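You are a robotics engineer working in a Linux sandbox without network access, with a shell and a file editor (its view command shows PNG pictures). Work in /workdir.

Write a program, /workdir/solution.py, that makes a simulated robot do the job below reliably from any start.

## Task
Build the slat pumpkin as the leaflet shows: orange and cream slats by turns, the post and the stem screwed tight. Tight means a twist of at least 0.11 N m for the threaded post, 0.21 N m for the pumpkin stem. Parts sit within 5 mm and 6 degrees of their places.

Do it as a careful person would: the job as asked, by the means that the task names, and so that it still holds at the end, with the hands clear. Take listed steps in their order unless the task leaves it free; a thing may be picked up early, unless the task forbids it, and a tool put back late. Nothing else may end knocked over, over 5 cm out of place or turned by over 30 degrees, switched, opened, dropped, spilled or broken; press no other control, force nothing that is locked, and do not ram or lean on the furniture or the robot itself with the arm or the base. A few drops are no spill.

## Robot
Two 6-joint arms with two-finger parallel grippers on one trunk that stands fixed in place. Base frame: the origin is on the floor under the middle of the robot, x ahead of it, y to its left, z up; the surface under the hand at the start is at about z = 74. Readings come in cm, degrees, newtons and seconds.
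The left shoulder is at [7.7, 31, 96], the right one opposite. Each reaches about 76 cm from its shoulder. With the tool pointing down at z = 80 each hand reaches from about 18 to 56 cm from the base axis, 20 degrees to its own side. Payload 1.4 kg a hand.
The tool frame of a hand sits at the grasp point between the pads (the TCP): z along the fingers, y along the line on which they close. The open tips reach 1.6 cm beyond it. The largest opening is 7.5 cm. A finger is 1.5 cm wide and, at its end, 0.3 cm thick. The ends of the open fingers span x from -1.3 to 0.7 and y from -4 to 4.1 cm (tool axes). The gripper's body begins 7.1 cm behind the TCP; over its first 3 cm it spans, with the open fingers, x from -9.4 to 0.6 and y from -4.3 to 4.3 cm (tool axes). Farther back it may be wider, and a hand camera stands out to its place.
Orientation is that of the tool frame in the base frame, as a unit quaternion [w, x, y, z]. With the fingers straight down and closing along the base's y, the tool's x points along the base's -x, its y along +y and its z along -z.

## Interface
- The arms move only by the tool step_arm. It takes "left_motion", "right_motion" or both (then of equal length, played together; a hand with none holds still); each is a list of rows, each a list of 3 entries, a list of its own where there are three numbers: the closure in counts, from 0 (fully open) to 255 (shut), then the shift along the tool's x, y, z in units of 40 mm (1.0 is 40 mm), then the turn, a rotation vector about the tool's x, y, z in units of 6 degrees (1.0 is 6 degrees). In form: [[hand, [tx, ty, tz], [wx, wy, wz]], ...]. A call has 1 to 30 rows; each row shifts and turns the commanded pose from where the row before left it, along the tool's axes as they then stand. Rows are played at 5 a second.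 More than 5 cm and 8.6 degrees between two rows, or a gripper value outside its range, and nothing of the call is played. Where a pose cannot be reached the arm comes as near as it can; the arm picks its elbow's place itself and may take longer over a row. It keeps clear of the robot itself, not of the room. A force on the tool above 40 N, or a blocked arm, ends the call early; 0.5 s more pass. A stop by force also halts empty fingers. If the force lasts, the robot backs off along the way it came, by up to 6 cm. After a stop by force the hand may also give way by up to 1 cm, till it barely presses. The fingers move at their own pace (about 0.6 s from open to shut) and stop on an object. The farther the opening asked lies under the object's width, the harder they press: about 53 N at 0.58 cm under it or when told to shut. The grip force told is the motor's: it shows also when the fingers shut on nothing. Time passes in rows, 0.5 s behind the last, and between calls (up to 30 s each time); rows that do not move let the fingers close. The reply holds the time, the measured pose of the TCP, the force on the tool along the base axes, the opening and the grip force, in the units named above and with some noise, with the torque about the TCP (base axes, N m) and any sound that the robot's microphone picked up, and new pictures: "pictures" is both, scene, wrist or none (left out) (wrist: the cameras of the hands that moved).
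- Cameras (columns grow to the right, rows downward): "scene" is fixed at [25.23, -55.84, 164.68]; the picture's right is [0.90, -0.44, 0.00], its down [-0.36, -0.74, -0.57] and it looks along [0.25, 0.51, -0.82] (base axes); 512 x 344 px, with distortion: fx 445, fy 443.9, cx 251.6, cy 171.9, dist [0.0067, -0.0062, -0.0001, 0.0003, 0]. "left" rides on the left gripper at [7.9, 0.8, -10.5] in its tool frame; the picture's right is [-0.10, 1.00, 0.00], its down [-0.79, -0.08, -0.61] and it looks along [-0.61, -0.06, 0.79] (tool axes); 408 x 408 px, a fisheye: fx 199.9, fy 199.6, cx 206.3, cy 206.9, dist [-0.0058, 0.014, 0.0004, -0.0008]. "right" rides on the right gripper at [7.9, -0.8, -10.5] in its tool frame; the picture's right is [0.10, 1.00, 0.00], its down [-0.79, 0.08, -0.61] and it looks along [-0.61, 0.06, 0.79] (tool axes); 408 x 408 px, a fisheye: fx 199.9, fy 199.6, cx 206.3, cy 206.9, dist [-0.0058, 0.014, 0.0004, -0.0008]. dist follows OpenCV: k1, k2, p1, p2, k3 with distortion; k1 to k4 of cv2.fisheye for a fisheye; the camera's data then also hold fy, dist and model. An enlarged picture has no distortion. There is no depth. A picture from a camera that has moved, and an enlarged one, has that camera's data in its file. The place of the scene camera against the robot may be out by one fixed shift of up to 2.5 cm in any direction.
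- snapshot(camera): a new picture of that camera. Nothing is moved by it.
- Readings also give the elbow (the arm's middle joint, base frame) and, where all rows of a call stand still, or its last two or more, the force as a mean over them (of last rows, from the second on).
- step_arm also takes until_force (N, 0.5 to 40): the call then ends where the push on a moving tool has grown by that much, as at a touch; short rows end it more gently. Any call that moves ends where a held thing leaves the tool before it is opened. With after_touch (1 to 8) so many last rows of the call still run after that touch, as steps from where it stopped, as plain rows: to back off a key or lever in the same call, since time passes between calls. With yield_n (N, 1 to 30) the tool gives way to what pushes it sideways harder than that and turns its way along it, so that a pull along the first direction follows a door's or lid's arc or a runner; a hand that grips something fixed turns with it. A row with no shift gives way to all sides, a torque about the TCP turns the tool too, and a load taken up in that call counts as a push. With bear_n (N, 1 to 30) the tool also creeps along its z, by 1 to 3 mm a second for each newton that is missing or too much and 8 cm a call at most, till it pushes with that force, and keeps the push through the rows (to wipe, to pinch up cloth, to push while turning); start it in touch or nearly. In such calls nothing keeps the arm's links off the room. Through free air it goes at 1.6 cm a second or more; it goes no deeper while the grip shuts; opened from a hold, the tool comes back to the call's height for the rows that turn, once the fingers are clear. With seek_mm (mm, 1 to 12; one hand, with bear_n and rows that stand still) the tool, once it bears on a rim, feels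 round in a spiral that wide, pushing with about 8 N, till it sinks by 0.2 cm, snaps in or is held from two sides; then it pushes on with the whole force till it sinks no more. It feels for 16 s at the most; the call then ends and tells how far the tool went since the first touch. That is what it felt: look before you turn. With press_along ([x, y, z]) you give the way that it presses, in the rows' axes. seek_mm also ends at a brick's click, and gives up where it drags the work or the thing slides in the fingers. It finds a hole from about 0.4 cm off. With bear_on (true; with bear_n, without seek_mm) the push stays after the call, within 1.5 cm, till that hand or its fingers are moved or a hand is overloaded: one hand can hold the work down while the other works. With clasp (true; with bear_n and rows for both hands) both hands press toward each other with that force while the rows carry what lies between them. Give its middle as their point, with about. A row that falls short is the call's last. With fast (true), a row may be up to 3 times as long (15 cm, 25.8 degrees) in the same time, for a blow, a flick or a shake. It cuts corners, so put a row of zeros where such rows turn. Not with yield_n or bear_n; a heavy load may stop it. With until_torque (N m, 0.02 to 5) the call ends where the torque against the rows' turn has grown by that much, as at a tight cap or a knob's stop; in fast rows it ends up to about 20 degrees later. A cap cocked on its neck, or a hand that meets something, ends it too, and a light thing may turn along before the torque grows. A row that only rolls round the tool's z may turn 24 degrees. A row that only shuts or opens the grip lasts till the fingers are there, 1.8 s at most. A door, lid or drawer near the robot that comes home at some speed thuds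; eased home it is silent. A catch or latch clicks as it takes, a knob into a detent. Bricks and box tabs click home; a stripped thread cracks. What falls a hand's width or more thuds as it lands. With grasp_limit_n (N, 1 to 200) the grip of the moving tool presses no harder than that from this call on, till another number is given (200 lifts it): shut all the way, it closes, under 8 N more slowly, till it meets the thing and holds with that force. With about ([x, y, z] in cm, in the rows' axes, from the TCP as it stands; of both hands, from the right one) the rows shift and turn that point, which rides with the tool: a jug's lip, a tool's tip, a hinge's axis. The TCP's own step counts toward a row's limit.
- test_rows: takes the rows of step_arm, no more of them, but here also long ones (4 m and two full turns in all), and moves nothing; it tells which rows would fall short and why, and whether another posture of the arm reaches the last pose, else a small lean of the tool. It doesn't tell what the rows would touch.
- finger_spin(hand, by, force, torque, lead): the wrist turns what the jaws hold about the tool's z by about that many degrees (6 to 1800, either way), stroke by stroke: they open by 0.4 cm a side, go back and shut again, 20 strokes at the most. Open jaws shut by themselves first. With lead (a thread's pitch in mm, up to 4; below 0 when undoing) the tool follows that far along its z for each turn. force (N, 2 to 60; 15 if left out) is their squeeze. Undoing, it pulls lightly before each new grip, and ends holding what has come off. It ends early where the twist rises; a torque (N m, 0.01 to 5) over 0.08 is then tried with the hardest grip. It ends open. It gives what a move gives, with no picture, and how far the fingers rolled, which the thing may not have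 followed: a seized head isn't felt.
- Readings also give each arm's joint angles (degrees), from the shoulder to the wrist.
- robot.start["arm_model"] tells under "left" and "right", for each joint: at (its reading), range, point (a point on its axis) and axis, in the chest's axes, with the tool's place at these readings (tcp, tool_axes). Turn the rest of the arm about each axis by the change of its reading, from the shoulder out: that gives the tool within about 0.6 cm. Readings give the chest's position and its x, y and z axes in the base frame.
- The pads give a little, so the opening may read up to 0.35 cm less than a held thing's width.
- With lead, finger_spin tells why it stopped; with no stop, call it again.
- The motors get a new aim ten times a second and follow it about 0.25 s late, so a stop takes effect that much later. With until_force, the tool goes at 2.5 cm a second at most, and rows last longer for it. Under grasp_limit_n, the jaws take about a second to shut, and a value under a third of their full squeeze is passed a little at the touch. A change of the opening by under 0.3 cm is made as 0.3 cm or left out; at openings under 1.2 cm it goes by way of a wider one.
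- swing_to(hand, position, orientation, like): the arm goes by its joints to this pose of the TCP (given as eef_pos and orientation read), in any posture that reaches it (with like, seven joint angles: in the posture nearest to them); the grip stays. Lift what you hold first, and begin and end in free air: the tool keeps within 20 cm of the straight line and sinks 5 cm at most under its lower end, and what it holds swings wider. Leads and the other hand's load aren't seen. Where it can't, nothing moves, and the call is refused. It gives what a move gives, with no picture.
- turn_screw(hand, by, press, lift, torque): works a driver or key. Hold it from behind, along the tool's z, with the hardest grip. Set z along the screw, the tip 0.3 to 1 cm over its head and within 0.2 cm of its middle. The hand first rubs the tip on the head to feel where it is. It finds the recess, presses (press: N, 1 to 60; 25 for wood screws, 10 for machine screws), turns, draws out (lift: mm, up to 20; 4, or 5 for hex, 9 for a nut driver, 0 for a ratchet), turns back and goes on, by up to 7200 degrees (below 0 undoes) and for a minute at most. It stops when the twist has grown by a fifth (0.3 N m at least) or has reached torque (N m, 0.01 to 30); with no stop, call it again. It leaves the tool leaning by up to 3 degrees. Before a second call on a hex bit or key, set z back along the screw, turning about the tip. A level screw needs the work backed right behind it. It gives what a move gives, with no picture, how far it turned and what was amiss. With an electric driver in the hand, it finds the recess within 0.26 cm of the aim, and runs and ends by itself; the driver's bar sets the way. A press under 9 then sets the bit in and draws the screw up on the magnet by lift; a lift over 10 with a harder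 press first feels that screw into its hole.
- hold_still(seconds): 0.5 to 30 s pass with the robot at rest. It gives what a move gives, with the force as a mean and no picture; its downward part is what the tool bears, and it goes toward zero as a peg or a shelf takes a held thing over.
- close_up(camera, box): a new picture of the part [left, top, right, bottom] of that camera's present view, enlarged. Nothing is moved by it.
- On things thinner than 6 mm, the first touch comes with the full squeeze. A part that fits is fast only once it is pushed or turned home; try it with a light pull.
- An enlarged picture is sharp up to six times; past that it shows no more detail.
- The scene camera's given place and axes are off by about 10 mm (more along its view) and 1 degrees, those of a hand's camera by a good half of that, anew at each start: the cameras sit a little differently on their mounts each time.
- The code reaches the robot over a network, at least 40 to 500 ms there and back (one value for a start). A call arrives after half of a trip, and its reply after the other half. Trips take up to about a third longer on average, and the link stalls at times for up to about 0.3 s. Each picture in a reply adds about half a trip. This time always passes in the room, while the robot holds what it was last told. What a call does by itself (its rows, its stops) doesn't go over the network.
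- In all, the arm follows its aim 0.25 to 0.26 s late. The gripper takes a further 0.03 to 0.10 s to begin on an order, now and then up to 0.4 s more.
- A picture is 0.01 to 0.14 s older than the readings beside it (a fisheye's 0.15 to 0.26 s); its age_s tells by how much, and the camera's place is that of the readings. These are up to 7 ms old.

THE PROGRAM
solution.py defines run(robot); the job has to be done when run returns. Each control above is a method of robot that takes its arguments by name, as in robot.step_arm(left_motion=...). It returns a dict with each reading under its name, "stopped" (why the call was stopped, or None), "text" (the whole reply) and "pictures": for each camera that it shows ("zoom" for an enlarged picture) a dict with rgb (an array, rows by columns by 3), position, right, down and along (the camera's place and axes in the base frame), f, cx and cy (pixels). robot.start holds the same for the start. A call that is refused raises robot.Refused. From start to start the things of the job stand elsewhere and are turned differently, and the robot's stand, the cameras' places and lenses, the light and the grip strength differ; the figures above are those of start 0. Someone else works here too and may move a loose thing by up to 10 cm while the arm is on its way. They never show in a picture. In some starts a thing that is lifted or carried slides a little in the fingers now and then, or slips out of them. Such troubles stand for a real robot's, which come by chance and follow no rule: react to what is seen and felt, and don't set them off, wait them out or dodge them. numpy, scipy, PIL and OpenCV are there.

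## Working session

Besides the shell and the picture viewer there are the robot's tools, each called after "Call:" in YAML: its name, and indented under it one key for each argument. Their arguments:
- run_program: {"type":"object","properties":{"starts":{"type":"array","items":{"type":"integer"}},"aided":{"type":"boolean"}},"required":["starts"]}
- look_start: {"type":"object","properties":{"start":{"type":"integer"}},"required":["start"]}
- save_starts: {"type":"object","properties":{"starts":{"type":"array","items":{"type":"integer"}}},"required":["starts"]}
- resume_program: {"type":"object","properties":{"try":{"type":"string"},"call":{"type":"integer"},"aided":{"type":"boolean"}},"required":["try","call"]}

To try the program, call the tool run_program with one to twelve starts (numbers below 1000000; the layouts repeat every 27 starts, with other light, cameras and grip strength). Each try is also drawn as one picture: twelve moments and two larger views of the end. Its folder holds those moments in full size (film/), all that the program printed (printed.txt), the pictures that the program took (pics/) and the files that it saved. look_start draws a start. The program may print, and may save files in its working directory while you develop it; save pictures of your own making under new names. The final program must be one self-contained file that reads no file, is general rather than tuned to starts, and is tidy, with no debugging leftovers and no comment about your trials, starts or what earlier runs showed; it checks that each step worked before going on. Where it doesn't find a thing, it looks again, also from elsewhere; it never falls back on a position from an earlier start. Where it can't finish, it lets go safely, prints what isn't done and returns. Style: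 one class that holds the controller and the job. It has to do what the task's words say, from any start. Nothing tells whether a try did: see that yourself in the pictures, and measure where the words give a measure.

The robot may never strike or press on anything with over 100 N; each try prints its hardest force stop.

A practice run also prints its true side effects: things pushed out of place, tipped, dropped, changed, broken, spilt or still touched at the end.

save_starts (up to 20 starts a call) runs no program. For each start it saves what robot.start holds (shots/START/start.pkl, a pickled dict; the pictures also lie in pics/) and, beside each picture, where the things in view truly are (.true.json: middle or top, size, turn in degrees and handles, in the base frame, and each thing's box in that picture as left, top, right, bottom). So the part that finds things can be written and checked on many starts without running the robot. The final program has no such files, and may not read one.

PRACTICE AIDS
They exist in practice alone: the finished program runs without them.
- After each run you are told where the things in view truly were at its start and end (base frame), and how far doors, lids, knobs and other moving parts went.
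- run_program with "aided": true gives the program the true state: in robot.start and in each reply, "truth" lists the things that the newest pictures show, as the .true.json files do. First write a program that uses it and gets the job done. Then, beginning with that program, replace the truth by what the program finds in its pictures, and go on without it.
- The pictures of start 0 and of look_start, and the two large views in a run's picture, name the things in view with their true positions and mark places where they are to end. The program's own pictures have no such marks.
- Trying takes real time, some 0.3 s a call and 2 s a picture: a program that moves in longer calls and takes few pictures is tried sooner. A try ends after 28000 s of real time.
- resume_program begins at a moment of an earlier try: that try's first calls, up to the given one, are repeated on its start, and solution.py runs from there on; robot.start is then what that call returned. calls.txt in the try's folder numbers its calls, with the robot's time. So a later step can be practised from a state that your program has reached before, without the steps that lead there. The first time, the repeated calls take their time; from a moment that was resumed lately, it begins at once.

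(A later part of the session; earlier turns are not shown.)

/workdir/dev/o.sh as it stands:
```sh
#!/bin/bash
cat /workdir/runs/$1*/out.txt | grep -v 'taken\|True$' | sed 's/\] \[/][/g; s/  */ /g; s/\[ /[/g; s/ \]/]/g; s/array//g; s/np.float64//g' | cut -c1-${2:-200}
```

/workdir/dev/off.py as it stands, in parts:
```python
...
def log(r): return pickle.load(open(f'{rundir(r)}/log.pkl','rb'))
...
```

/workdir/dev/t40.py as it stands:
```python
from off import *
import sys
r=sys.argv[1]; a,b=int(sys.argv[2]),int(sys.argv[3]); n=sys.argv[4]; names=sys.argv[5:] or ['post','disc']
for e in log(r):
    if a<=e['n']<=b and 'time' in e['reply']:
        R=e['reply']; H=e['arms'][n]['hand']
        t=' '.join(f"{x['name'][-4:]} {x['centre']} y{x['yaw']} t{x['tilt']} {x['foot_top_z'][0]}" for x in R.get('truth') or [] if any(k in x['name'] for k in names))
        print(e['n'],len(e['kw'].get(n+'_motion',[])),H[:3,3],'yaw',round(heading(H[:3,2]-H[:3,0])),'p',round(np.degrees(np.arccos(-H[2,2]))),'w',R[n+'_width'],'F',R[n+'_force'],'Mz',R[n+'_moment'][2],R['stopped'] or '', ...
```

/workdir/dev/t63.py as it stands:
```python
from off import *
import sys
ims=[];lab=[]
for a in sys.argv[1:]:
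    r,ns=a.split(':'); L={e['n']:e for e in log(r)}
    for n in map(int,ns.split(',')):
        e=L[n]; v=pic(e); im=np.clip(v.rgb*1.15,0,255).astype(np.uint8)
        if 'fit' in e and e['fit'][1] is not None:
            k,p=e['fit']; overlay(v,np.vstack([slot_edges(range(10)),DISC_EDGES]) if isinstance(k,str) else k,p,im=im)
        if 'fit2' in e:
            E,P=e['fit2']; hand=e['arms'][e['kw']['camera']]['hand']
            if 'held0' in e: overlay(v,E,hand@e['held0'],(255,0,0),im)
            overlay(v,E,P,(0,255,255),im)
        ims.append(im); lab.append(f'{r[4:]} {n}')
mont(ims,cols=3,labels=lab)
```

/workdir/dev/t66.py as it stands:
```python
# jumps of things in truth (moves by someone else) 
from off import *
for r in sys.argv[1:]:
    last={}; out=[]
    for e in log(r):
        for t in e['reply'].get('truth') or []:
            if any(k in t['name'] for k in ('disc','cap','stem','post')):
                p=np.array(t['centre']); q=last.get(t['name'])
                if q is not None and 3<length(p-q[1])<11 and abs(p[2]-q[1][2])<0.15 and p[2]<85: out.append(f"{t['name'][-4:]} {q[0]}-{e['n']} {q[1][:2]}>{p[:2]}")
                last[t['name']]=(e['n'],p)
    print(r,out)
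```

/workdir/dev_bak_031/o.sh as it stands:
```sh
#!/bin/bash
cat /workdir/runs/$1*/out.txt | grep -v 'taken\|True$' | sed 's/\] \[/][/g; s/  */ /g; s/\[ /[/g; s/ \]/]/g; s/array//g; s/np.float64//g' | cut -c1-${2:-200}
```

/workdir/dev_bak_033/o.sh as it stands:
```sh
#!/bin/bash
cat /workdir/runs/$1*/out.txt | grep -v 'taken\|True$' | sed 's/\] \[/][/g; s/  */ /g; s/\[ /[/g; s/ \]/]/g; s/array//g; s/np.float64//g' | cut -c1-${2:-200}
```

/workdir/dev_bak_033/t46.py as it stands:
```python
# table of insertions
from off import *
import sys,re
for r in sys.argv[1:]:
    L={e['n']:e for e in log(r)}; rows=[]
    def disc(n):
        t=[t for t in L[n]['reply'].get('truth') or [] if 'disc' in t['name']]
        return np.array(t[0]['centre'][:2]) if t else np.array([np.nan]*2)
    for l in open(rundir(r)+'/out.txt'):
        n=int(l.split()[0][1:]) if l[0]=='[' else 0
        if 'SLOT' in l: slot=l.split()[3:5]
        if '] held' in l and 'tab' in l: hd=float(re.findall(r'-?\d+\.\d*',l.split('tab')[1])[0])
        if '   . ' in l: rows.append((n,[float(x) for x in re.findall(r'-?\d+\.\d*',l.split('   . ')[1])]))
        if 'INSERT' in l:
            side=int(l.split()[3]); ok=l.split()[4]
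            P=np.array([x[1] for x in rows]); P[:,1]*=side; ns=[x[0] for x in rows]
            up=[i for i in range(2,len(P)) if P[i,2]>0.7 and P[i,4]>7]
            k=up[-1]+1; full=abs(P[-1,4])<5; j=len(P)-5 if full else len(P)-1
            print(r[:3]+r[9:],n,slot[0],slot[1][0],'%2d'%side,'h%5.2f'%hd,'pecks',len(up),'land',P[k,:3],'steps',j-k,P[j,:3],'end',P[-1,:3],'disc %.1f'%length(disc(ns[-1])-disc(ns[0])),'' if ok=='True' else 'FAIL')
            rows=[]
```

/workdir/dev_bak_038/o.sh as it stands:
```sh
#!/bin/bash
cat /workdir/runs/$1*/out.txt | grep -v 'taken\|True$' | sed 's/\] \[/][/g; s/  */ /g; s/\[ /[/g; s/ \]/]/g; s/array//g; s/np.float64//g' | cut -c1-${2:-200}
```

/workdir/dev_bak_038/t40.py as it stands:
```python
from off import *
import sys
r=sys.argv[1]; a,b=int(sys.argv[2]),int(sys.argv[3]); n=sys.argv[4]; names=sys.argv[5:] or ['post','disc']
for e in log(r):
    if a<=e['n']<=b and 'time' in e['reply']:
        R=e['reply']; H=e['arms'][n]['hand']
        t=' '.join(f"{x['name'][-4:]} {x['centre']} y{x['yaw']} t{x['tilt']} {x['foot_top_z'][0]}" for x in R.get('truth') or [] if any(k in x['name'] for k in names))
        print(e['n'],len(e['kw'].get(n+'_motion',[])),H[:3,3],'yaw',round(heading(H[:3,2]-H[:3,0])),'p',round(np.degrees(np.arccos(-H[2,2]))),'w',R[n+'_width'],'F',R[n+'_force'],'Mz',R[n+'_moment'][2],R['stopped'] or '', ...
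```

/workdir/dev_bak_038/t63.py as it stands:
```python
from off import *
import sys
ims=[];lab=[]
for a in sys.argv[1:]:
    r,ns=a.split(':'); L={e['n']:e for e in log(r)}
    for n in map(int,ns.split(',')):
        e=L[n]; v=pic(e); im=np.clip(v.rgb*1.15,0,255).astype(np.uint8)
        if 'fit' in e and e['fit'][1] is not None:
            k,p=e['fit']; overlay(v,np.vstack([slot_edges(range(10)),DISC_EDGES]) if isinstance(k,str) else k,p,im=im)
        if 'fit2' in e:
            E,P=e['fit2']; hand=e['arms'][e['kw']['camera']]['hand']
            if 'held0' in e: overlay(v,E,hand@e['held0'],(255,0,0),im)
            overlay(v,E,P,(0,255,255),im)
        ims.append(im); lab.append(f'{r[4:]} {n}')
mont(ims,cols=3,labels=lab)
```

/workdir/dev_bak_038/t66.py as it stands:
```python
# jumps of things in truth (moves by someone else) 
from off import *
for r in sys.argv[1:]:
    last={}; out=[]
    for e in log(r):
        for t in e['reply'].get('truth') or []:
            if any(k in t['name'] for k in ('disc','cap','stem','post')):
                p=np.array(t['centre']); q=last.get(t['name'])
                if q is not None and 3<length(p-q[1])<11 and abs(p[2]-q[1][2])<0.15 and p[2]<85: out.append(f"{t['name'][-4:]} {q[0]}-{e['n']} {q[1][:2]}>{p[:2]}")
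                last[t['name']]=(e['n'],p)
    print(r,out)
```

Call:
run_program:
  starts: [37,45,48,49,50,51,52,59,62,65]
  aided: true

```text
start 37: the program ran to its end; ended at 1457 s after 852 calls; force stops 0; side effects: none; picture: runs/038_start37/film.png
truly, at the start (base frame, cm): slotted disc middle [43.2, 3.3, 75.8], turned 175.0 degrees; orange pumpkin slat middle [50.5, 33.7, 81.7], turned 0.0 degrees; cream pumpkin slat middle [50.5, 29.6, 81.7], turned 0.0 degrees; orange pumpkin slat middle [50.5, -21.4, 81.7], turned 0.0 degrees; cream pumpkin slat middle [50.5, 21.4, 81.7], turned 0.0 degrees; orange pumpkin slat middle [50.5, 25.5, 81.7], turned 0.0 degrees; cream pumpkin slat middle [50.5, -17.3, 81.7], turned 0.0 degrees; orange pumpkin slat middle [50.5, 17.3, 81.7], turned 0.0 degrees; cream pumpkin slat middle [50.5, -33.7, 81.7], turned 0.0 degrees; orange pumpkin slat middle [50.5, -29.6, 81.7], turned 0.0 degrees; cream pumpkin slat middle [50.5, -25.5, 81.7], turned 0.0 degrees; leaf cap middle [64.4, -15.5, 75.1], turned -34.0 degrees; threaded post middle [62.5, 20.0, 82.2], turned -90.0 degrees; pumpkin stem middle [56.8, 12.2, 76.4], turned 107.0 degrees; cone pick middle [22.5, -66.5, 78.1], turned -90.0 degrees; rose pick middle [30.8, -66.4, 77.0], turned -90.0 degrees
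truly, at the end (base frame, cm): slotted disc middle [28.8, 1.4, 75.8], turned -46.0 degrees; orange pumpkin slat middle [26.4, -3.2, 82.1], turned -117.0 degrees; cream pumpkin slat middle [24.1, -0.9, 82.1], turned -153.0 degrees; orange pumpkin slat middle [32.4, -2.4, 82.1], turned -45.0 degrees; cream pumpkin slat middle [25.1, 5.1, 82.1], turned 135.0 degrees; orange pumpkin slat middle [23.6, 2.2, 82.1], turned 170.0 degrees; cream pumpkin slat middle [29.5, -3.8, 82.1], turned -81.0 degrees; orange pumpkin slat middle [28.0, 6.5, 82.1], turned 99.0 degrees; cream pumpkin slat middle [31.2, 6.0, 82.1], turned 62.0 degrees; orange pumpkin slat middle [33.4, 3.7, 82.1], turned 27.0 degrees; cream pumpkin slat middle [33.9, 0.5, 82.1], turned -9.0 degrees; leaf cap middle [28.8, 1.4, 89.5], turned -46.0 degrees; threaded post middle [28.8, 1.4, 84.1], turned 61.0 degrees; pumpkin stem middle [28.8, 1.4, 93.0], turned 21.0 degrees; bow tie joiner middle [45.5, 46.9, 75.6], turned -90.0 degrees; bow tie joiner middle [45.5, 53.3, 75.6], turned -90.0 degrees
done

start 45: the program ran to its end; ended at 1549 s after 899 calls; force stops 0; side effects: none; picture: runs/038_start45/film.png
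truly, at the start (base frame, cm): slotted disc middle [45.8, 3.8, 75.8], turned 55.0 degrees; orange pumpkin slat middle [50.5, 38.7, 81.7], turned 0.0 degrees; cream pumpkin slat middle [50.5, 34.6, 81.7], turned 0.0 degrees; orange pumpkin slat middle [50.5, -16.4, 81.7], turned 0.0 degrees; cream pumpkin slat middle [50.5, 26.4, 81.7], turned 0.0 degrees; orange pumpkin slat middle [50.5, 30.5, 81.7], turned 0.0 degrees; cream pumpkin slat middle [50.5, -12.3, 81.7], turned 0.0 degrees; orange pumpkin slat middle [50.5, 22.3, 81.7], turned 0.0 degrees; cream pumpkin slat middle [50.5, -28.7, 81.7], turned 0.0 degrees; orange pumpkin slat middle [50.5, -24.6, 81.7], turned 0.0 degrees; cream pumpkin slat middle [50.5, -20.5, 81.7], turned 0.0 degrees; leaf cap middle [63.8, -17.7, 75.1], turned -46.0 degrees; threaded post middle [62.5, 25.0, 82.2], turned -90.0 degrees; pumpkin stem middle [63.1, 4.0, 76.4], turned -26.0 degrees; cone pick middle [22.5, -61.5, 78.1], turned -90.0 degrees; rose pick middle [30.8, -61.4, 77.0], turned -90.0 degrees
truly, at the end (base frame, cm): slotted disc middle [28.6, 1.1, 75.8], turned -3.0 degrees; orange pumpkin slat middle [26.8, -3.8, 82.1], turned -110.0 degrees; cream pumpkin slat middle [27.3, -13.7, 74.3], turned 20.0 degrees; orange pumpkin slat middle [32.7, -2.2, 82.1], turned -38.0 degrees; cream pumpkin slat middle [24.5, 4.3, 82.1], turned 142.0 degrees; orange pumpkin slat middle [23.4, 1.3, 82.1], turned 177.0 degrees; cream pumpkin slat middle [30.0, -3.9, 82.1], turned -74.0 degrees; orange pumpkin slat middle [27.2, 6.1, 82.1], turned 106.0 degrees; cream pumpkin slat middle [30.4, 5.9, 82.1], turned 70.0 degrees; orange pumpkin slat middle [32.9, 3.9, 82.1], turned 34.0 degrees; cream pumpkin slat middle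 [33.8, 0.9, 82.1], turned -2.0 degrees; leaf cap middle [28.6, 1.1, 89.5], turned -39.0 degrees; threaded post middle [28.6, 1.1, 84.1], turned -137.0 degrees; pumpkin stem middle [28.6, 1.1, 93.0], turned -91.0 degrees; cone pick middle [22.5, -61.5, 78.1], turned -90.0 degrees; rose pick middle [30.8, -61.4, 77.0], turned -90.0 degrees
done

start 48: the program ran to its end; ended at 1360 s after 838 calls; force stops 0; side effects: none; picture: runs/038_start48/film.png
truly, at the start (base frame, cm): slotted disc middle [41.8, 12.5, 75.8], turned 95.0 degrees; orange pumpkin slat middle [50.5, 38.7, 81.7], turned 0.0 degrees; cream pumpkin slat middle [50.5, 34.6, 81.7], turned 0.0 degrees; orange pumpkin slat middle [50.5, -16.4, 81.7], turned 0.0 degrees; cream pumpkin slat middle [50.5, 26.4, 81.7], turned 0.0 degrees; orange pumpkin slat middle [50.5, 30.5, 81.7], turned 0.0 degrees; cream pumpkin slat middle [50.5, -12.3, 81.7], turned 0.0 degrees; orange pumpkin slat middle [50.5, 22.3, 81.7], turned 0.0 degrees; cream pumpkin slat middle [50.5, -28.7, 81.7], turned 0.0 degrees; orange pumpkin slat middle [50.5, -24.6, 81.7], turned 0.0 degrees; cream pumpkin slat middle [50.5, -20.5, 81.7], turned 0.0 degrees; leaf cap middle [65.7, -19.3, 75.1], turned 86.0 degrees; threaded post middle [62.5, 25.0, 82.2], turned -90.0 degrees; pumpkin stem middle [58.7, 15.9, 76.4], turned 67.0 degrees; cone pick middle [22.5, -61.5, 78.1], turned -90.0 degrees; rose pick middle [30.8, -61.4, 77.0], turned -90.0 degrees
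truly, at the end (base frame, cm): slotted disc middle [28.1, 0.6, 75.8], turned -98.0 degrees; orange pumpkin slat middle [25.7, 5.2, 82.1], turned 118.0 degrees; cream pumpkin slat middle [33.3, 1.6, 82.1], turned 11.0 degrees; orange pumpkin slat middle [23.0, -0.3, 82.1], turned -170.0 degrees; cream pumpkin slat middle [30.6, -4.0, 82.1], turned -61.0 degrees; orange pumpkin slat middle [31.7, 4.4, 82.1], turned 47.0 degrees; cream pumpkin slat middle [28.8, 5.8, 82.1], turned 83.0 degrees; orange pumpkin slat middle [32.8, -1.6, 82.1], turned -25.0 degrees; cream pumpkin slat middle [24.6, -3.2, 82.1], turned -134.0 degrees; orange pumpkin slat middle [27.5, -4.6, 82.1], turned -97.0 degrees; cream pumpkin slat middle [23.4, 2.9, 82.1], turned 154.0 degrees; leaf cap middle [28.1, 0.6, 89.5], turned 154.0 degrees; threaded post middle [28.1, 0.6, 84.1], turned 86.0 degrees; pumpkin stem middle [28.1, 0.6, 93.0], turned 150.0 degrees; cone pick middle [22.5, -61.5, 78.1], turned -90.0 degrees; rose pick middle [30.8, -61.4, 77.0], turned -90.0 degrees
done

start 49: the program ran to its end; ended at 1134 s after 736 calls; force stops 0; side effects: none; picture: runs/038_start49/film.png
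truly, at the start (base frame, cm): slotted disc middle [55.7, -1.5, 75.8], turned -104.0 degrees; orange pumpkin slat middle [50.5, 33.7, 81.7], turned 0.0 degrees; cream pumpkin slat middle [50.5, 29.6, 81.7], turned 0.0 degrees; orange pumpkin slat middle [50.5, -21.4, 81.7], turned 0.0 degrees; cream pumpkin slat middle [50.5, 21.4, 81.7], turned 0.0 degrees; orange pumpkin slat middle [50.5, 25.5, 81.7], turned 0.0 degrees; cream pumpkin slat middle [50.5, -17.3, 81.7], turned 0.0 degrees; orange pumpkin slat middle [50.5, 17.3, 81.7], turned 0.0 degrees; cream pumpkin slat middle [50.5, -33.7, 81.7], turned 0.0 degrees; orange pumpkin slat middle [50.5, -29.6, 81.7], turned 0.0 degrees; cream pumpkin slat middle [50.5, -25.5, 81.7], turned 0.0 degrees; leaf cap middle [64.0, -21.1, 75.1], turned -164.0 degrees; threaded post middle [62.5, 20.0, 82.2], turned -90.0 degrees; pumpkin stem middle [56.8, 12.2, 76.4], turned -54.0 degrees; cone pick middle [22.5, -66.5, 78.1], turned -90.0 degrees; rose pick middle [30.8, -66.4, 77.0], turned -90.0 degrees
truly, at the end (base frame, cm): slotted disc middle [29.5, 0.1, 75.8], turned 108.0 degrees; orange pumpkin slat middle [33.7, -3.0, 82.1], turned -36.0 degrees; cream pumpkin slat middle [31.1, -4.9, 82.1], turned -72.0 degrees; orange pumpkin slat middle [33.7, 3.2, 82.1], turned 37.0 degrees; cream pumpkin slat middle [25.3, -3.0, 82.1], turned -143.0 degrees; orange pumpkin slat middle [27.9, -4.9, 82.1], turned -107.0 degrees; cream pumpkin slat middle [34.7, 0.1, 82.1], turned 0.0 degrees; orange pumpkin slat middle [24.3, 0.0, 82.1], turned -179.0 degrees; cream pumpkin slat middle [25.3, 3.1, 82.1], turned 144.0 degrees; orange pumpkin slat middle [27.9, 5.1, 82.1], turned 109.0 degrees; cream pumpkin slat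 middle [31.1, 5.0, 82.1], turned 72.0 degrees; leaf cap middle [29.5, 0.2, 89.5], turned -107.0 degrees; threaded post middle [29.5, 0.1, 84.1], turned 137.0 degrees; pumpkin stem middle [52.7, 11.2, 75.5], turned -78.0 degrees; bow tie joiner middle [45.5, 46.9, 75.6], turned -90.0 degrees; bow tie joiner middle [45.5, 53.3, 75.6], turned -90.0 degrees
EXC 62, -8), (62, 26), (46, 8), (62, -26), (46, -12)])
  File "solution.py", line 1274, in fetch
    pose = self.find(part, places, np.roll([0, 25, -25], attempt // 3))
  File "solution.py", line 1205, in find
    raise RuntimeError(f'the {part.name} was not found')
RuntimeError: the stem was not found

start 50: the program ran to its end; ended at 1435 s after 834 calls; force stops 0; side effects: none; picture: runs/038_start50/film.png
truly, at the start (base frame, cm): slotted disc middle [46.8, 2.6, 75.8], turned 109.0 degrees; orange pumpkin slat middle [50.5, 38.7, 81.7], turned 0.0 degrees; cream pumpkin slat middle [50.5, 34.6, 81.7], turned 0.0 degrees; orange pumpkin slat middle [50.5, -16.4, 81.7], turned 0.0 degrees; cream pumpkin slat middle [50.5, 26.4, 81.7], turned 0.0 degrees; orange pumpkin slat middle [50.5, 30.5, 81.7], turned 0.0 degrees; cream pumpkin slat middle [50.5, -12.3, 81.7], turned 0.0 degrees; orange pumpkin slat middle [50.5, 22.3, 81.7], turned 0.0 degrees; cream pumpkin slat middle [50.5, -28.7, 81.7], turned 0.0 degrees; orange pumpkin slat middle [50.5, -24.6, 81.7], turned 0.0 degrees; cream pumpkin slat middle [50.5, -20.5, 81.7], turned 0.0 degrees; leaf cap middle [62.5, -19.3, 75.1], turned 118.0 degrees; threaded post middle [62.5, 25.0, 82.2], turned -90.0 degrees; pumpkin stem middle [60.5, 11.7, 76.4], turned -98.0 degrees; cone pick middle [22.5, -61.5, 78.1], turned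 -90.0 degrees; rose pick middle [30.8, -61.4, 77.0], turned -90.0 degrees
truly, at the end (base frame, cm): slotted disc middle [28.7, 0.8, 75.8], turned -63.0 degrees; orange pumpkin slat middle [26.2, 5.5, 82.1], turned 118.0 degrees; cream pumpkin slat middle [33.8, 1.7, 82.1], turned 9.0 degrees; orange pumpkin slat middle [23.5, 0.0, 82.1], turned -170.0 degrees; cream pumpkin slat middle [31.1, -3.8, 82.1], turned -62.0 degrees; orange pumpkin slat middle [32.3, 4.5, 82.1], turned 46.0 degrees; cream pumpkin slat middle [29.4, 6.0, 82.1], turned 82.0 degrees; orange pumpkin slat middle [33.3, -1.5, 82.1], turned -26.0 degrees; cream pumpkin slat middle [25.0, -2.9, 82.1], turned -135.0 degrees; orange pumpkin slat middle [27.9, -4.3, 82.1], turned -99.0 degrees; cream pumpkin slat middle [24.0, 3.2, 82.1], turned 154.0 degrees; leaf cap middle [28.7, 0.9, 89.5], turned -63.0 degrees; threaded post middle [28.7, 0.8, 84.1], turned 107.0 degrees; pumpkin stem middle [28.7, 0.8, 93.0], turned -15.0 degrees; cone pick middle [22.5, -61.5, 78.1], turned -90.0 degrees; rose pick middle [30.8, -61.4, 77.0], turned -90.0 degrees
done

start 51: the program ran to its end; ended at 1362 s after 858 calls; force stops 0; side effects: none; picture: runs/038_start51/film.png
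truly, at the start (base frame, cm): slotted disc middle [42.0, 5.8, 75.8], turned -157.0 degrees; orange pumpkin slat middle [50.5, 38.7, 81.7], turned 0.0 degrees; cream pumpkin slat middle [50.5, 34.6, 81.7], turned 0.0 degrees; orange pumpkin slat middle [50.5, -16.4, 81.7], turned 0.0 degrees; cream pumpkin slat middle [50.5, 26.4, 81.7], turned 0.0 degrees; orange pumpkin slat middle [50.5, 30.5, 81.7], turned 0.0 degrees; cream pumpkin slat middle [50.5, -12.3, 81.7], turned 0.0 degrees; orange pumpkin slat middle [50.5, 22.3, 81.7], turned 0.0 degrees; cream pumpkin slat middle [50.5, -28.7, 81.7], turned 0.0 degrees; orange pumpkin slat middle [50.5, -24.6, 81.7], turned 0.0 degrees; cream pumpkin slat middle [50.5, -20.5, 81.7], turned 0.0 degrees; leaf cap middle [60.4, -12.3, 75.1], turned -85.0 degrees; threaded post middle [62.5, 25.0, 82.2], turned -90.0 degrees; pumpkin stem middle [56.0, 0.9, 76.4], turned 165.0 degrees; cone pick middle [22.5, -61.5, 78.1], turned -90.0 degrees; rose pick middle [30.8, -61.4, 77.0], turned -90.0 degrees
truly, at the end (base frame, cm): slotted disc middle [28.5, 0.6, 75.8], turned 48.0 degrees; orange pumpkin slat middle [25.9, 5.2, 82.1], turned 120.0 degrees; cream pumpkin slat middle [33.6, 1.7, 82.1], turned 12.0 degrees; orange pumpkin slat middle [23.4, -0.4, 82.1], turned -168.0 degrees; cream pumpkin slat middle [31.1, -3.9, 82.1], turned -59.0 degrees; orange pumpkin slat middle [32.0, 4.5, 82.1], turned 48.0 degrees; cream pumpkin slat middle [29.1, 5.8, 82.1], turned 84.0 degrees; orange pumpkin slat middle [33.3, -1.5, 82.1], turned -24.0 degrees; cream pumpkin slat middle [25.0, -3.2, 82.1], turned -133.0 degrees; orange pumpkin slat middle [28.0, -4.5, 82.1], turned -96.0 degrees; cream pumpkin slat middle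 [23.8, 2.8, 82.1], turned 156.0 degrees; leaf cap middle [28.6, 0.7, 89.5], turned -26.0 degrees; threaded post middle [28.5, 0.6, 84.1], turned 123.0 degrees; pumpkin stem middle [28.5, 0.6, 93.0], turned -94.0 degrees; cone pick middle [22.5, -61.5, 78.1], turned -90.0 degrees; rose pick middle [30.8, -61.4, 77.0], turned -90.0 degrees
done

start 52: the program ran to its end; ended at 1559 s after 902 calls; force stops 0; side effects: none; picture: runs/038_start52/film.png
truly, at the start (base frame, cm): slotted disc middle [59.1, -10.3, 75.8], turned 95.0 degrees; orange pumpkin slat middle [50.5, 28.7, 81.7], turned 0.0 degrees; cream pumpkin slat middle [50.5, 24.6, 81.7], turned 0.0 degrees; orange pumpkin slat middle [50.5, -26.4, 81.7], turned 0.0 degrees; cream pumpkin slat middle [50.5, 16.4, 81.7], turned 0.0 degrees; orange pumpkin slat middle [50.5, 20.5, 81.7], turned 0.0 degrees; cream pumpkin slat middle [50.5, -22.3, 81.7], turned 0.0 degrees; orange pumpkin slat middle [50.5, 12.3, 81.7], turned 0.0 degrees; cream pumpkin slat middle [50.5, -38.7, 81.7], turned 0.0 degrees; orange pumpkin slat middle [50.5, -34.6, 81.7], turned 0.0 degrees; cream pumpkin slat middle [50.5, -30.5, 81.7], turned 0.0 degrees; leaf cap middle [63.4, -26.9, 75.1], turned 152.0 degrees; threaded post middle [62.5, 15.0, 82.2], turned -90.0 degrees; pumpkin stem middle [65.0, 1.9, 76.4], turned -104.0 degrees; bow tie joiner middle [45.5, 41.9, 75.6], turned -90.0 degrees; bow tie joiner middle [45.5, 48.3, 75.6], turned -90.0 degrees
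truly, at the end (base frame, cm): slotted disc middle [28.6, 1.3, 75.8], turned -45.0 degrees; orange pumpkin slat middle [32.3, -2.3, 82.1], turned -45.0 degrees; cream pumpkin slat middle [24.0, -1.0, 82.1], turned -153.0 degrees; orange pumpkin slat middle [33.3, 3.7, 82.1], turned 27.0 degrees; cream pumpkin slat middle [25.0, 5.0, 82.1], turned 135.0 degrees; orange pumpkin slat middle [26.3, -3.3, 82.1], turned -117.0 degrees; cream pumpkin slat middle [29.5, -3.8, 82.1], turned -81.0 degrees; orange pumpkin slat middle [23.5, 2.2, 82.1], turned 171.0 degrees; cream pumpkin slat middle [31.0, 6.0, 82.1], turned 63.0 degrees; orange pumpkin slat middle [27.8, 6.5, 82.1], turned 99.0 degrees; cream pumpkin slat middle [33.8, 0.5, 82.1], turned -9.0 degrees; leaf cap middle [28.6, 1.4, 89.5], turned 135.0 degrees; threaded post middle [28.6, 1.3, 84.1], turned 135.0 degrees; pumpkin stem middle [28.6, 1.3, 93.0], turned -179.0 degrees; bow tie joiner middle [45.5, 41.9, 75.6], turned -90.0 degrees; bow tie joiner middle [45.5, 48.3, 75.6], turned -90.0 degrees
done

start 59: the program ran to its end; ended at 1518 s after 911 calls; force stops 0; side effects: none; picture: runs/038_start59/film.png
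truly, at the start (base frame, cm): slotted disc middle [54.6, 7.6, 75.8], turned 110.0 degrees; orange pumpkin slat middle [50.5, 38.7, 81.7], turned 0.0 degrees; cream pumpkin slat middle [50.5, 34.6, 81.7], turned 0.0 degrees; orange pumpkin slat middle [50.5, -16.4, 81.7], turned 0.0 degrees; cream pumpkin slat middle [50.5, 26.4, 81.7], turned 0.0 degrees; orange pumpkin slat middle [50.5, 30.5, 81.7], turned 0.0 degrees; cream pumpkin slat middle [50.5, -12.3, 81.7], turned 0.0 degrees; orange pumpkin slat middle [50.5, 22.3, 81.7], turned 0.0 degrees; cream pumpkin slat middle [50.5, -28.7, 81.7], turned 0.0 degrees; orange pumpkin slat middle [50.5, -24.6, 81.7], turned 0.0 degrees; cream pumpkin slat middle [50.5, -20.5, 81.7], turned 0.0 degrees; leaf cap middle [64.0, -18.7, 75.1], turned 155.0 degrees; threaded post middle [62.5, 25.0, 82.2], turned -90.0 degrees; pumpkin stem middle [67.8, 15.1, 76.4], turned -90.0 degrees; cone pick middle [22.5, -61.5, 78.1], turned -90.0 degrees; rose pick middle [30.8, -61.4, 77.0], turned -90.0 degrees
truly, at the end (base frame, cm): slotted disc middle [28.9, 1.3, 75.8], turned -119.0 degrees; orange pumpkin slat middle [26.4, -3.3, 82.1], turned -118.0 degrees; cream pumpkin slat middle [24.2, -1.0, 82.1], turned -154.0 degrees; orange pumpkin slat middle [32.5, -2.5, 82.1], turned -46.0 degrees; cream pumpkin slat middle [25.3, 5.1, 82.1], turned 134.0 degrees; orange pumpkin slat middle [23.8, 2.2, 82.1], turned 170.0 degrees; cream pumpkin slat middle [29.6, -3.9, 82.1], turned -82.0 degrees; orange pumpkin slat middle [28.2, 6.5, 82.1], turned 98.0 degrees; cream pumpkin slat middle [31.4, 5.9, 82.1], turned 61.0 degrees; orange pumpkin slat middle [33.6, 3.6, 82.1], turned 26.0 degrees; cream pumpkin slat middle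 [34.0, 0.4, 82.1], turned -10.0 degrees; leaf cap middle [28.9, 1.2, 89.5], turned 134.0 degrees; threaded post middle [28.9, 1.3, 84.1], turned 48.0 degrees; pumpkin stem middle [28.9, 1.3, 93.0], turned 177.0 degrees; cone pick middle [22.5, -61.5, 78.1], turned -90.0 degrees; rose pick middle [30.8, -61.4, 77.0], turned -90.0 degrees
done

start 62: the program ran to its end; ended at 1444 s after 890 calls; force stops 0; side effects: none; picture: runs/038_start62/film.png
truly, at the start (base frame, cm): slotted disc middle [42.5, 11.7, 75.8], turned -76.0 degrees; orange pumpkin slat middle [50.5, 38.7, 81.7], turned 0.0 degrees; cream pumpkin slat middle [50.5, 34.6, 81.7], turned 0.0 degrees; orange pumpkin slat middle [50.5, -16.4, 81.7], turned 0.0 degrees; cream pumpkin slat middle [50.5, 26.4, 81.7], turned 0.0 degrees; orange pumpkin slat middle [50.5, 30.5, 81.7], turned 0.0 degrees; cream pumpkin slat middle [50.5, -12.3, 81.7], turned 0.0 degrees; orange pumpkin slat middle [50.5, 22.3, 81.7], turned 0.0 degrees; cream pumpkin slat middle [50.5, -28.7, 81.7], turned 0.0 degrees; orange pumpkin slat middle [50.5, -24.6, 81.7], turned 0.0 degrees; cream pumpkin slat middle [50.5, -20.5, 81.7], turned 0.0 degrees; leaf cap middle [66.8, -24.7, 75.1], turned 96.0 degrees; threaded post middle [62.5, 25.0, 82.2], turned -90.0 degrees; pumpkin stem middle [57.3, -1.2, 76.4], turned -130.0 degrees; cone pick middle [22.5, -61.5, 78.1], turned -90.0 degrees; rose pick middle [30.8, -61.4, 77.0], turned -90.0 degrees
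truly, at the end (base frame, cm): slotted disc middle [28.2, -0.7, 75.8], turned 120.0 degrees; orange pumpkin slat middle [25.6, 3.9, 82.1], turned 120.0 degrees; cream pumpkin slat middle [33.3, 0.4, 82.1], turned 12.0 degrees; orange pumpkin slat middle [23.1, -1.7, 82.1], turned -168.0 degrees; cream pumpkin slat middle [30.8, -5.2, 82.1], turned -59.0 degrees; orange pumpkin slat middle [31.7, 3.2, 82.1], turned 48.0 degrees; cream pumpkin slat middle [28.8, 4.5, 82.1], turned 84.0 degrees; orange pumpkin slat middle [33.0, -2.8, 82.1], turned -24.0 degrees; cream pumpkin slat middle [24.7, -4.5, 82.1], turned -132.0 degrees; orange pumpkin slat middle [27.7, -5.9, 82.1], turned -96.0 degrees; cream pumpkin slat middle [23.5, 1.5, 82.1], turned 156.0 degrees; leaf cap middle [28.3, -0.6, 89.5], turned 156.0 degrees; threaded post middle [28.2, -0.7, 84.1], turned 113.0 degrees; pumpkin stem middle [28.2, -0.7, 93.0], turned 12.0 degrees; cone pick middle [22.5, -61.5, 78.1], turned -90.0 degrees; rose pick middle [30.8, -61.4, 77.0], turned -90.0 degrees
done

start 65: the program ran to its end; ended at 1762 s after 850 calls; force stops 0; side effects: none; picture: runs/038_start65/film.png
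truly, at the start (base frame, cm): slotted disc middle [52.4, 6.2, 75.8], turned 12.0 degrees; orange pumpkin slat middle [50.5, 38.7, 81.7], turned 0.0 degrees; cream pumpkin slat middle [50.5, 34.6, 81.7], turned 0.0 degrees; orange pumpkin slat middle [50.5, -16.4, 81.7], turned 0.0 degrees; cream pumpkin slat middle [50.5, 26.4, 81.7], turned 0.0 degrees; orange pumpkin slat middle [50.5, 30.5, 81.7], turned 0.0 degrees; cream pumpkin slat middle [50.5, -12.3, 81.7], turned 0.0 degrees; orange pumpkin slat middle [50.5, 22.3, 81.7], turned 0.0 degrees; cream pumpkin slat middle [50.5, -28.7, 81.7], turned 0.0 degrees; orange pumpkin slat middle [50.5, -24.6, 81.7], turned 0.0 degrees; cream pumpkin slat middle [50.5, -20.5, 81.7], turned 0.0 degrees; leaf cap middle [63.1, -25.8, 75.1], turned -96.0 degrees; threaded post middle [62.5, 25.0, 82.2], turned -90.0 degrees; pumpkin stem middle [67.9, 17.3, 76.4], turned -155.0 degrees; cone pick middle [22.5, -61.5, 78.1], turned -90.0 degrees; rose pick middle [30.8, -61.4, 77.0], turned -90.0 degrees
truly, at the end (base frame, cm): slotted disc middle [28.6, 1.1, 75.8], turned -161.0 degrees; orange pumpkin slat middle [31.8, -3.0, 82.1], turned -52.0 degrees; cream pumpkin slat middle [23.7, -0.6, 82.1], turned -161.0 degrees; orange pumpkin slat middle [33.5, 2.8, 82.1], turned 19.0 degrees; cream pumpkin slat middle [25.5, 5.2, 82.1], turned 128.0 degrees; orange pumpkin slat middle [25.7, -3.2, 82.1], turned -124.0 degrees; cream pumpkin slat middle [28.8, -4.1, 82.1], turned -88.0 degrees; orange pumpkin slat middle [23.6, 2.6, 82.1], turned 164.0 degrees; cream pumpkin slat middle [31.6, 5.4, 82.1], turned 55.0 degrees; orange pumpkin slat middle [28.5, 6.3, 82.1], turned 91.0 degrees; cream pumpkin slat middle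 [33.6, -0.4, 82.1], turned -16.0 degrees; leaf cap middle [28.6, 1.1, 89.5], turned 162.0 degrees; threaded post middle [28.6, 1.1, 84.1], turned 101.0 degrees; pumpkin stem middle [28.6, 1.1, 93.0], turned 109.0 degrees; cone pick middle [22.5, -61.5, 78.1], turned -90.0 degrees; rose pick middle [30.8, -61.4, 77.0], turned -90.0 degrees
done
```

```bash
cd /workdir/dev; python3 t46.py 038_start45 | cut -c1-170; ./o.sh 038_start45 160 | grep -v '^\[[0-9 ]*\] \.' | awk -F'[][ ]' '$2>560 && $2<760' | head -90
```

```text
45 273 l -135 h -0.02 -0.08 pk 1 land -0.13 -0.24  0.06 st 5 -0.06  0.56 -0.07 end -0.06  0.15 -1.35 d0.0 
45 308 l  -63 h  0.06 -0.06 pk 2 land -0.15 -0.11  0.15 st 1 -0.10  0.20  0.12 end -0.09  0.08 -1.24 d0.1 
45 344 l    9 h  0.41 -1.16 pk 2 land -0.09 -0.07 -0.22 st 2 -0.04  0.21 -0.49 end -0.01 -0.02 -1.14 d0.0 
45 384 r   81 h  0.69 -0.54 pk 2 land -0.16 -0.27  0.19 st 5  0.11  0.99 -0.18 end  0.01  0.69 -0.67 d0.5 
45 436 r  144 h  0.01 -0.05 pk 2 land -0.11 -0.07 -0.43 st 3  0.03  0.30 -0.66 end  0.04  0.03 -1.31 d0.1 
45 492 r    0 h  0.01 -0.02 pk 2 land -0.26 -0.27  0.16 st 6 -0.09  1.03 -0.25 end -0.04  0.60 -1.12 d0.5 
45 527 r   70 h  0.04 -0.07 pk 2 land -0.19 -0.29  0.12 st 1 -0.09  0.18  0.07 end  0.04  0.08 -1.23 d0.0 
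45 560 r  142 h  0.43 -0.20 pk 1 land -0.13 -0.09 -0.32 st 1 -0.03  0.10 -0.52 end  0.09  0.02 -1.25 d0.0 
45 601 l -146 h  0.08 -0.07 pk 2 land -0.14 -0.27  0.11 st 6 -0.07  0.48 -0.00 end  0.09  0.46 -1.23 d0.4 
45 649 l  -76 h  0.47  0.16 pk 2 land -0.67 -0.02  0.21 st 14 -0.30  0.61  0.12 end  0.96 -0.02 -0.43 d0.1 FAIL
45 682 l  -76 h -1.37 -0.28 pk 1 land  0.65 -0.28  0.37 st 11  0.43  0.87 -0.60 end  2.36  0.29 -1.06 d1.6 
[567 946] top (([29.77, -0.74, 91.7]), ([-0.01, -0.11, -38.04]))
[578 968] PICKED left cream 0.21 [45.18 26.82 76.] 0.51 [0.09 0. 0.11]
[578 968] SLOT 7 left -146
[580 974] top (([29.76, -0.65, 91.76]), ([-0.18, 0.16, -38.02]))
[583 978] held True tab [0.08 -0.04 -0.07] -0.6 T [-0.01 -0.11 -0.38] 9 7
[584 978] disc (([29.71, -0.95, 76.57]), ([-0.21, -0.05, -37.91]))
[608 1013] top (([29.53, -0.37, 91.68]), ([0.01, -0.01, -39.59]))
[618 1033] PICKED left cream 0.19 [45.18 35.02 76.] 0.51 [-0.01 0. 0.1]
[618 1033] SLOT 9 left -76
[620 1037] top None
[620 1037] disc (([29.54, -0.31, 76.49]), ([-0.05, -0.02, -39.18]))
[623 1041] held True tab [0.47 0.05 0.16] 0.3 T [0.05 0.06 -1.45] 1 8
[624 1041] disc (([29.42, -0.44, 76.57]), ([-0.12, -0.07, -39.49]))
[649 1083] INSERT -1 False
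[654 1090] top (([29.49, -0.33, 91.69]), ([-0.04, 0.02, -39.73]))
[657 1093] held True tab [-1.37 -0.02 -0.28] 7.1 T [0.03 0.08 -0.91] 8 15
[658 1093] disc (([29.39, -0.49, 76.57]), ([-0.08, -0.05, -39.88]))
[689 1144] top (([28.79, 1.05, 91.62]), ([-0. , -0.02, -41.07]))
[690 1144] T slotted disc [28.8, 0.9, 75.8] 67.0 0 [74.0, 77.6] {}
[690 1144] T threaded post [28.8, 0.9, 84.1] -67.0 0 [76.4, 91.7] {}
[690 1144] STEP the leaf cap
[694 1153] part cap (([63.84, -18.34, 73.68]), ([0.24, 0.29, 133.36]))
[697 1164] part cap (([63.8 , -18.05, 73.87]), ([-0.08, 0.37, 133.16]))
[703 1174] GRIP cap right -24 30 5.26 [-0.04 0. 0.07]
[707 1181] top (([28.78, 0.83, 91.86]), ([-0.18, 0.19, -41.36]))
[707 1181] held cap True [-0.1 -0.04 -0.03][0.2 0.32 -0.48]
[707 1181] mate miss [0.21 0.08 4.4] mid [0.21 0.09] lean [-0.31 0.33] T [0.1 0.] 0 95.2
[709 1184] top (([28.71, 0.78, 91.9]), ([-0.41, 0.18, -41.36]))
[709 1184] held cap True [0. 0. 0.][-0.02 -0.03 0.02]
[709 1184] mate miss [0.08 0.05 2.18] mid [0.09 0.04] lean [0.51 -0.11] T [0. -0.1] 1 93.0
[711 1189] peck [28.7 0.97 90.85] aimed [28.71 0.78 90.9]
[712 1189] top (([28.83, 0.91, 91.84]), ([-0.47, 0.08, -41.5]))
[712 1189] held cap True [-0.02 -0.01 0.02][-0.31 0.2 -0.2]
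[712 1189] mate miss [-0.11 0.08 0.03] mid [-0.11 0.06] lean [0.05 -0.74] T [-0.1 0.1] 0 90.8
[714 1194] peck [28.76 0.87 90.1] aimed [28.81 0.76 90.86]
[715 1194] top (([28.79, 0.98, 91.83]), ([-0.38, 0.23, -41.34]))
[715 1194] held cap True [0.03 0.01 -0.02][0.24 -0.15 0.16]
[715 1194] mate miss [-0.04 -0.13 -0.75] mid [-0.04 -0.12] lean [0.17 0.06] T [0. -0.1] 0 90.0
[715 1194] ONSTUD cap
[723 1206] top (([28.79, 0.83, 91.72]), ([-0.06, -0.11, -149.51]))
[724 1206] T slotted disc [28.8, 0.9, 75.8] 67.0 0 [74.0, 77.6] {}
[724 1206] T threaded post [28.8, 0.9, 84.1] -67.0 0 [76.4, 91.7] {}
[724 1206] STEP the stem
[728 1213] part stem (([63.01, 4.44, 73.85]), ([0.2 , -0.27, -3.74]))
[731 1219] part stem (([62.93, 4.11, 73.86]), ([0.12, -0.14, -3.8]))
[737 1229] GRIP stem left -24 38 2.59 [-0.09 0. -0.11]
[740 1234] top (([28.94, 1.03, 91.72]), ([-0.01, 0.34, -149.11]))
[740 1234] held stem True [-0.01 0.01 -0.02][-0.14 0.02 14.45]
[740 1234] mate miss [-0.27 0.11 3.26] mid [-0.25 0.09] lean [0.53 -0.44] T [-0.1 0.1] 1 94.9
[742 1236] top (([28.89, 0.98, 91.74]), ([0.02, 0.27, -149.02]))
[742 1236] held stem True [0.01 -0.02 -0.01][0.07 -0.05 9.54]
[742 1236] mate miss [0.09 -0.04 1.05] mid [0.09 -0.07] lean [-0.07 -0.68] T [0.2 -0.1] 1 92.7
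[744 1241] peck [28.83 0.93 91.22] aimed [28.89 0.98 91.74]
[745 1241] top (([28.87, 0.96, 91.79]), ([-0. , 0.16, -149.03]))
[745 1241] held stem True [-0.03 0.01 0.01][0.08 0.01 -1.59]
[745 1241] mate miss [-0.07 -0.03 -0.55] mid [-0.08 -0.03] lean [-0.07 -0.03] T [0.1 0.] 0 91.1
[745 1241] ONSTUD stem
[752 1256] top (([28.87, 0.91, 91.76]), ([-0.13, 0.11, -149.97]))
```

```bash
cd /workdir/dev && python3 t66.py 038_start49 | cut -c1-200; ./o.sh 038_start49 160 | grep -v '^\[[0-9 ]*\] \.' | awk -F'[][ ]' '$2>640' | head -40
```

```text
038_start49 []
[649 990] top (([29.5 , 0.21, 91.75]), ([-0.19, -0.04, -35.84]))
[650 990] T slotted disc [29.5, 0.1, 75.8] 108.0 0 [74.0, 77.6] {}
[650 990] T threaded post [29.5, 0.1, 84.1] 137.0 0 [76.4, 91.7] {}
[650 990] STEP the leaf cap
[654 998] part cap (([63.98, -21.79, 73.54]), ([-0.13, 0.57, 15.53]))
[657 1007] part cap (([64.05, -21.47, 73.63]), ([-0.15, 0.17, 15.48]))
[663 1017] GRIP cap right 13 26 5.26 [0.08 0. -0.01]
[667 1024] top (([29.6 , -0.06, 91.71]), ([0.24, 0.19, -35.83]))
[667 1024] held cap True [0.14 0.01 0.05][-0.23 0.13 0.29]
[667 1024] mate miss [-0.12 0.13 4.26] mid [-0.13 0.15] lean [-0.06 0.81] T [-0.2 0.1] 1 94.9
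[669 1026] top (([29.62, -0. , 91.66]), ([0.23, 0.11, -35.95]))
[669 1026] held cap True [0. -0.01 0.01][-0.22 -0.1 0.02]
[669 1026] mate miss [-0.23 -0.04 2.07] mid [-0.23 -0.04] lean [0.16 0.21] T [-0.2 0.] 0 92.7
[671 1031] peck [29.61 0.02 89.69] aimed [29.62 0. 90.66]
[672 1031] top (([29.56, 0.01, 91.75]), ([0.26, 0.16, -35.93]))
[672 1031] held cap True [-0.01 -0.01 0.][-0.13 0.07 -0.02]
[672 1031] mate miss [0.05 -0. -1.06] mid [0.05 0.01] lean [-0.31 0.53] T [0. 0.] 1 89.6
[672 1031] ONSTUD cap
[680 1042] top (([29.69, -0.04, 91.61]), ([0.19, 0.02, 73.13]))
[681 1042] T slotted disc [29.5, 0.1, 75.8] 108.0 0 [74.0, 77.6] {}
[681 1042] T threaded post [29.5, 0.1, 84.1] 137.0 0 [76.4, 91.7] {}
[681 1042] STEP the stem
[701 1077] part stem None
[705 1084] part stem None
[709 1090] part stem None
[712 1094] part stem None
[716 1100] part stem None
[722 1109] part stem None
[726 1116] part stem None
[736 1134] Traceback (most recent call last):
 File "solution.py", line 1754, in devrun
 try: f(d)
 ~^^^
 File "solution.py", line 1759, in job
 d.say('STEP',name); d.keep(); step()
 ~~~~^^
 File "solution.py", line 1422, in fit_stem
 arm = self.fetch(STEM, [(61, 9), (62, -8), (62, 26), (46, 8), (62, -26), (46, -12)])
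 File "solution.py", line 1274, in fetch
 pose = self.find(part, places, np.roll([0, 25, -25], attempt // 3))
```

```bash
cd /workdir/dev && python3 - <<'E'
from off import *
last=None
for e in log('038_start49'):
    for t in e['reply'].get('truth') or []:
        if 'stem' in t['name']:
            k=(t['centre'],t['tilt'])
            if k!=last: print(e['n'],e['control'],k,e['arms']['left']['hand'][:3,3],e['arms']['right']['hand'][:3,3]); last=k
E
python3 t40.py 038_start49 10 30 right disc stem | cut -c1-220;  python3 t63.py 038_start45:620,622,623,624,655,657,658,689
```

```text
1 step_arm ([56.8, 12.2, 76.4], 0) [25.02 24.98 99.08] [ 23.66 -49.36  96.11]
80 step_arm ([52.7, 11.2, 75.5], 91) [41.95 10.06 93.07] [ 25.89 -37.88  99.08]
10 5 [ 24.99 -25.14  99.12] yaw 50 p 0 w 7.49 F [-0.6, 0.3, -2.8] Mz 0.0  disc [55.7, -1.5, 75.8] y-104.0 t0 74.0 stem [56.8, 12.2, 76.4] y-54.0 t0 74.0
11 12 [ 36.66  -3.66 103.28] yaw 0 p 15 w 7.49 F [-3.4, -4.4, -3.7] Mz 0.05  disc [55.7, -1.5, 75.8] y-104.0 t0 74.0 stem [56.8, 12.2, 76.4] y-54.0 t0 74.0
13 13 [ 25.9  -38.03  99.19] yaw 0 p 15 w 7.49 F [3.3, 0.8, 1.7] Mz -0.06  disc [55.7, -1.5, 75.8] y-104.0 t0 74.0 stem [56.8, 12.2, 76.4] y-54.0 t0 74.0
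14 0 [ 25.89 -38.03  99.17] yaw 0 p 15 w 7.49 F [2.9, 0.6, 1.8] Mz -0.02  disc [55.7, -1.5, 75.8] y-104.0 t0 74.0 stem [56.8, 12.2, 76.4] y-54.0 t0 74.0
16 0 [ 25.89 -38.03  99.16] yaw 0 p 15 w 7.49 F [1.6, -0.3, 1.4] Mz -0.04  disc [55.7, -1.5, 75.8] y-104.0 t0 74.0 stem [56.8, 12.2, 76.4] y-54.0 t0 74.0
17 0 [ 25.88 -38.03  99.16] yaw 0 p 15 w 7.49 F [1.4, -0.8, 2.6] Mz -0.04  disc [55.7, -1.5, 75.8] y-104.0 t0 74.0 stem [56.8, 12.2, 76.4] y-54.0 t0 74.0
19 0 [ 25.87 -38.02  99.17] yaw 0 p 15 w 7.49 F [2.7, 0.3, 1.2] Mz 0.03  disc [55.7, -1.5, 75.8] y-104.0 t0 74.0 stem [56.8, 12.2, 76.4] y-54.0 t0 74.0
20 0 [ 25.86 -38.04  99.17] yaw 0 p 15 w 7.49 F [3.5, -0.1, 1.8] Mz -0.04  disc [55.7, -1.5, 75.8] y-104.0 t0 74.0 stem [56.8, 12.2, 76.4] y-54.0 t0 74.0
21 0 [ 25.86 -38.04  99.16] yaw 0 p 15 w 7.49 F [1.7, -0.6, 1.8] Mz -0.02  disc [55.7, -1.5, 75.8] y-104.0 t0 74.0 stem [56.8, 12.2, 76.4] y-54.0 t0 74.0
22 0 [ 25.86 -38.04  99.16] yaw 0 p 15 w 7.49 F [2.8, 0.3, 1.1] Mz -0.05  disc [55.7, -1.5, 75.8] y-104.0 t0 74.0 stem [56.8, 12.2, 76.4] y-54.0 t0 74.0
23 0 [ 25.85 -38.04  99.15] yaw 0 p 15 w 7.49 F [2.8, -0.9, 1.5] Mz -0.01  disc [55.7, -1.5, 75.8] y-104.0 t0 74.0 stem [56.8, 12.2, 76.4] y-54.0 t0 74.0
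24 0 [ 25.8  -38.03  99.13] yaw 0 p 15 w 7.49 F [1.4, 0.2, 0.1] Mz 0.02  disc [30.0, 0.4, 75.8] y-104.0 t0 74.0 stem [56.8, 12.2, 76.4] y-54.0 t0 74.0
25 0 [ 25.82 -38.04  99.12] yaw 0 p 15 w 7.49 F [2.1, -1.3, 2.0] Mz -0.06  disc [30.0, 0.5, 75.8] y-104.0 t0 74.0 stem [56.8, 12.2, 76.4] y-54.0 t0 74.0
26 0 [ 25.82 -38.04  99.12] yaw 0 p 15 w 7.49 F [1.1, -0.3, 1.5] Mz -0.02  disc [30.0, 0.5, 75.8] y-104.0 t0 74.0 stem [56.8, 12.2, 76.4] y-54.0 t0 74.0
27 0 [ 25.82 -38.04  99.12] yaw 0 p 15 w 7.49 F [2.8, -0.7, 1.2] Mz -0.04  disc [30.0, 0.5, 75.8] y-104.0 t0 74.0 stem [56.8, 12.2, 76.4] y-54.0 t0 74.0
28 0 [ 25.82 -38.04  99.12] yaw 0 p 15 w 7.49 F [1.9, -0.3, 0.7] Mz -0.03  disc [30.0, 0.5, 75.8] y-104.0 t0 74.0 stem [56.8, 12.2, 76.4] y-54.0 t0 74.0
29 0 [ 25.8  -38.03  99.11] yaw 0 p 15 w 7.49 F [2.0, -0.5, 0.9] Mz -0.02  disc [30.0, 0.5, 75.8] y-104.0 t0 74.0 stem [56.8, 12.2, 76.4] y-54.0 t0 74.0
30 0 [ 25.8  -38.03  99.11] yaw 0 p 15 w 7.49 F [1.8, -0.5, 1.1] Mz -0.05  disc [30.0, 0.5, 75.8] y-104.0 t0 74.0 stem [56.8, 12.2, 76.4] y-54.0 t0 74.0Traceback (most recent call last):
  File "/workdir/dev/t63.py", line 7, in <module>
    e=L[n]; v=pic(e); im=np.clip(v.rgb*1.15,0,255).astype(np.uint8)
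              ~~~^^^
  File "/workdir/dev/off.py", line 10, in pic
    c,p=list(e['pics'].items())[0]; p=dict(p,rgb=cv2.imdecode(np.frombuffer(p['rgb'],np.uint8),1)); cam=e['kw'].get('camera',c)
        ~~~~~~~~~~~~~~~~~~~~~~~^^^
IndexError: list index out of range
```

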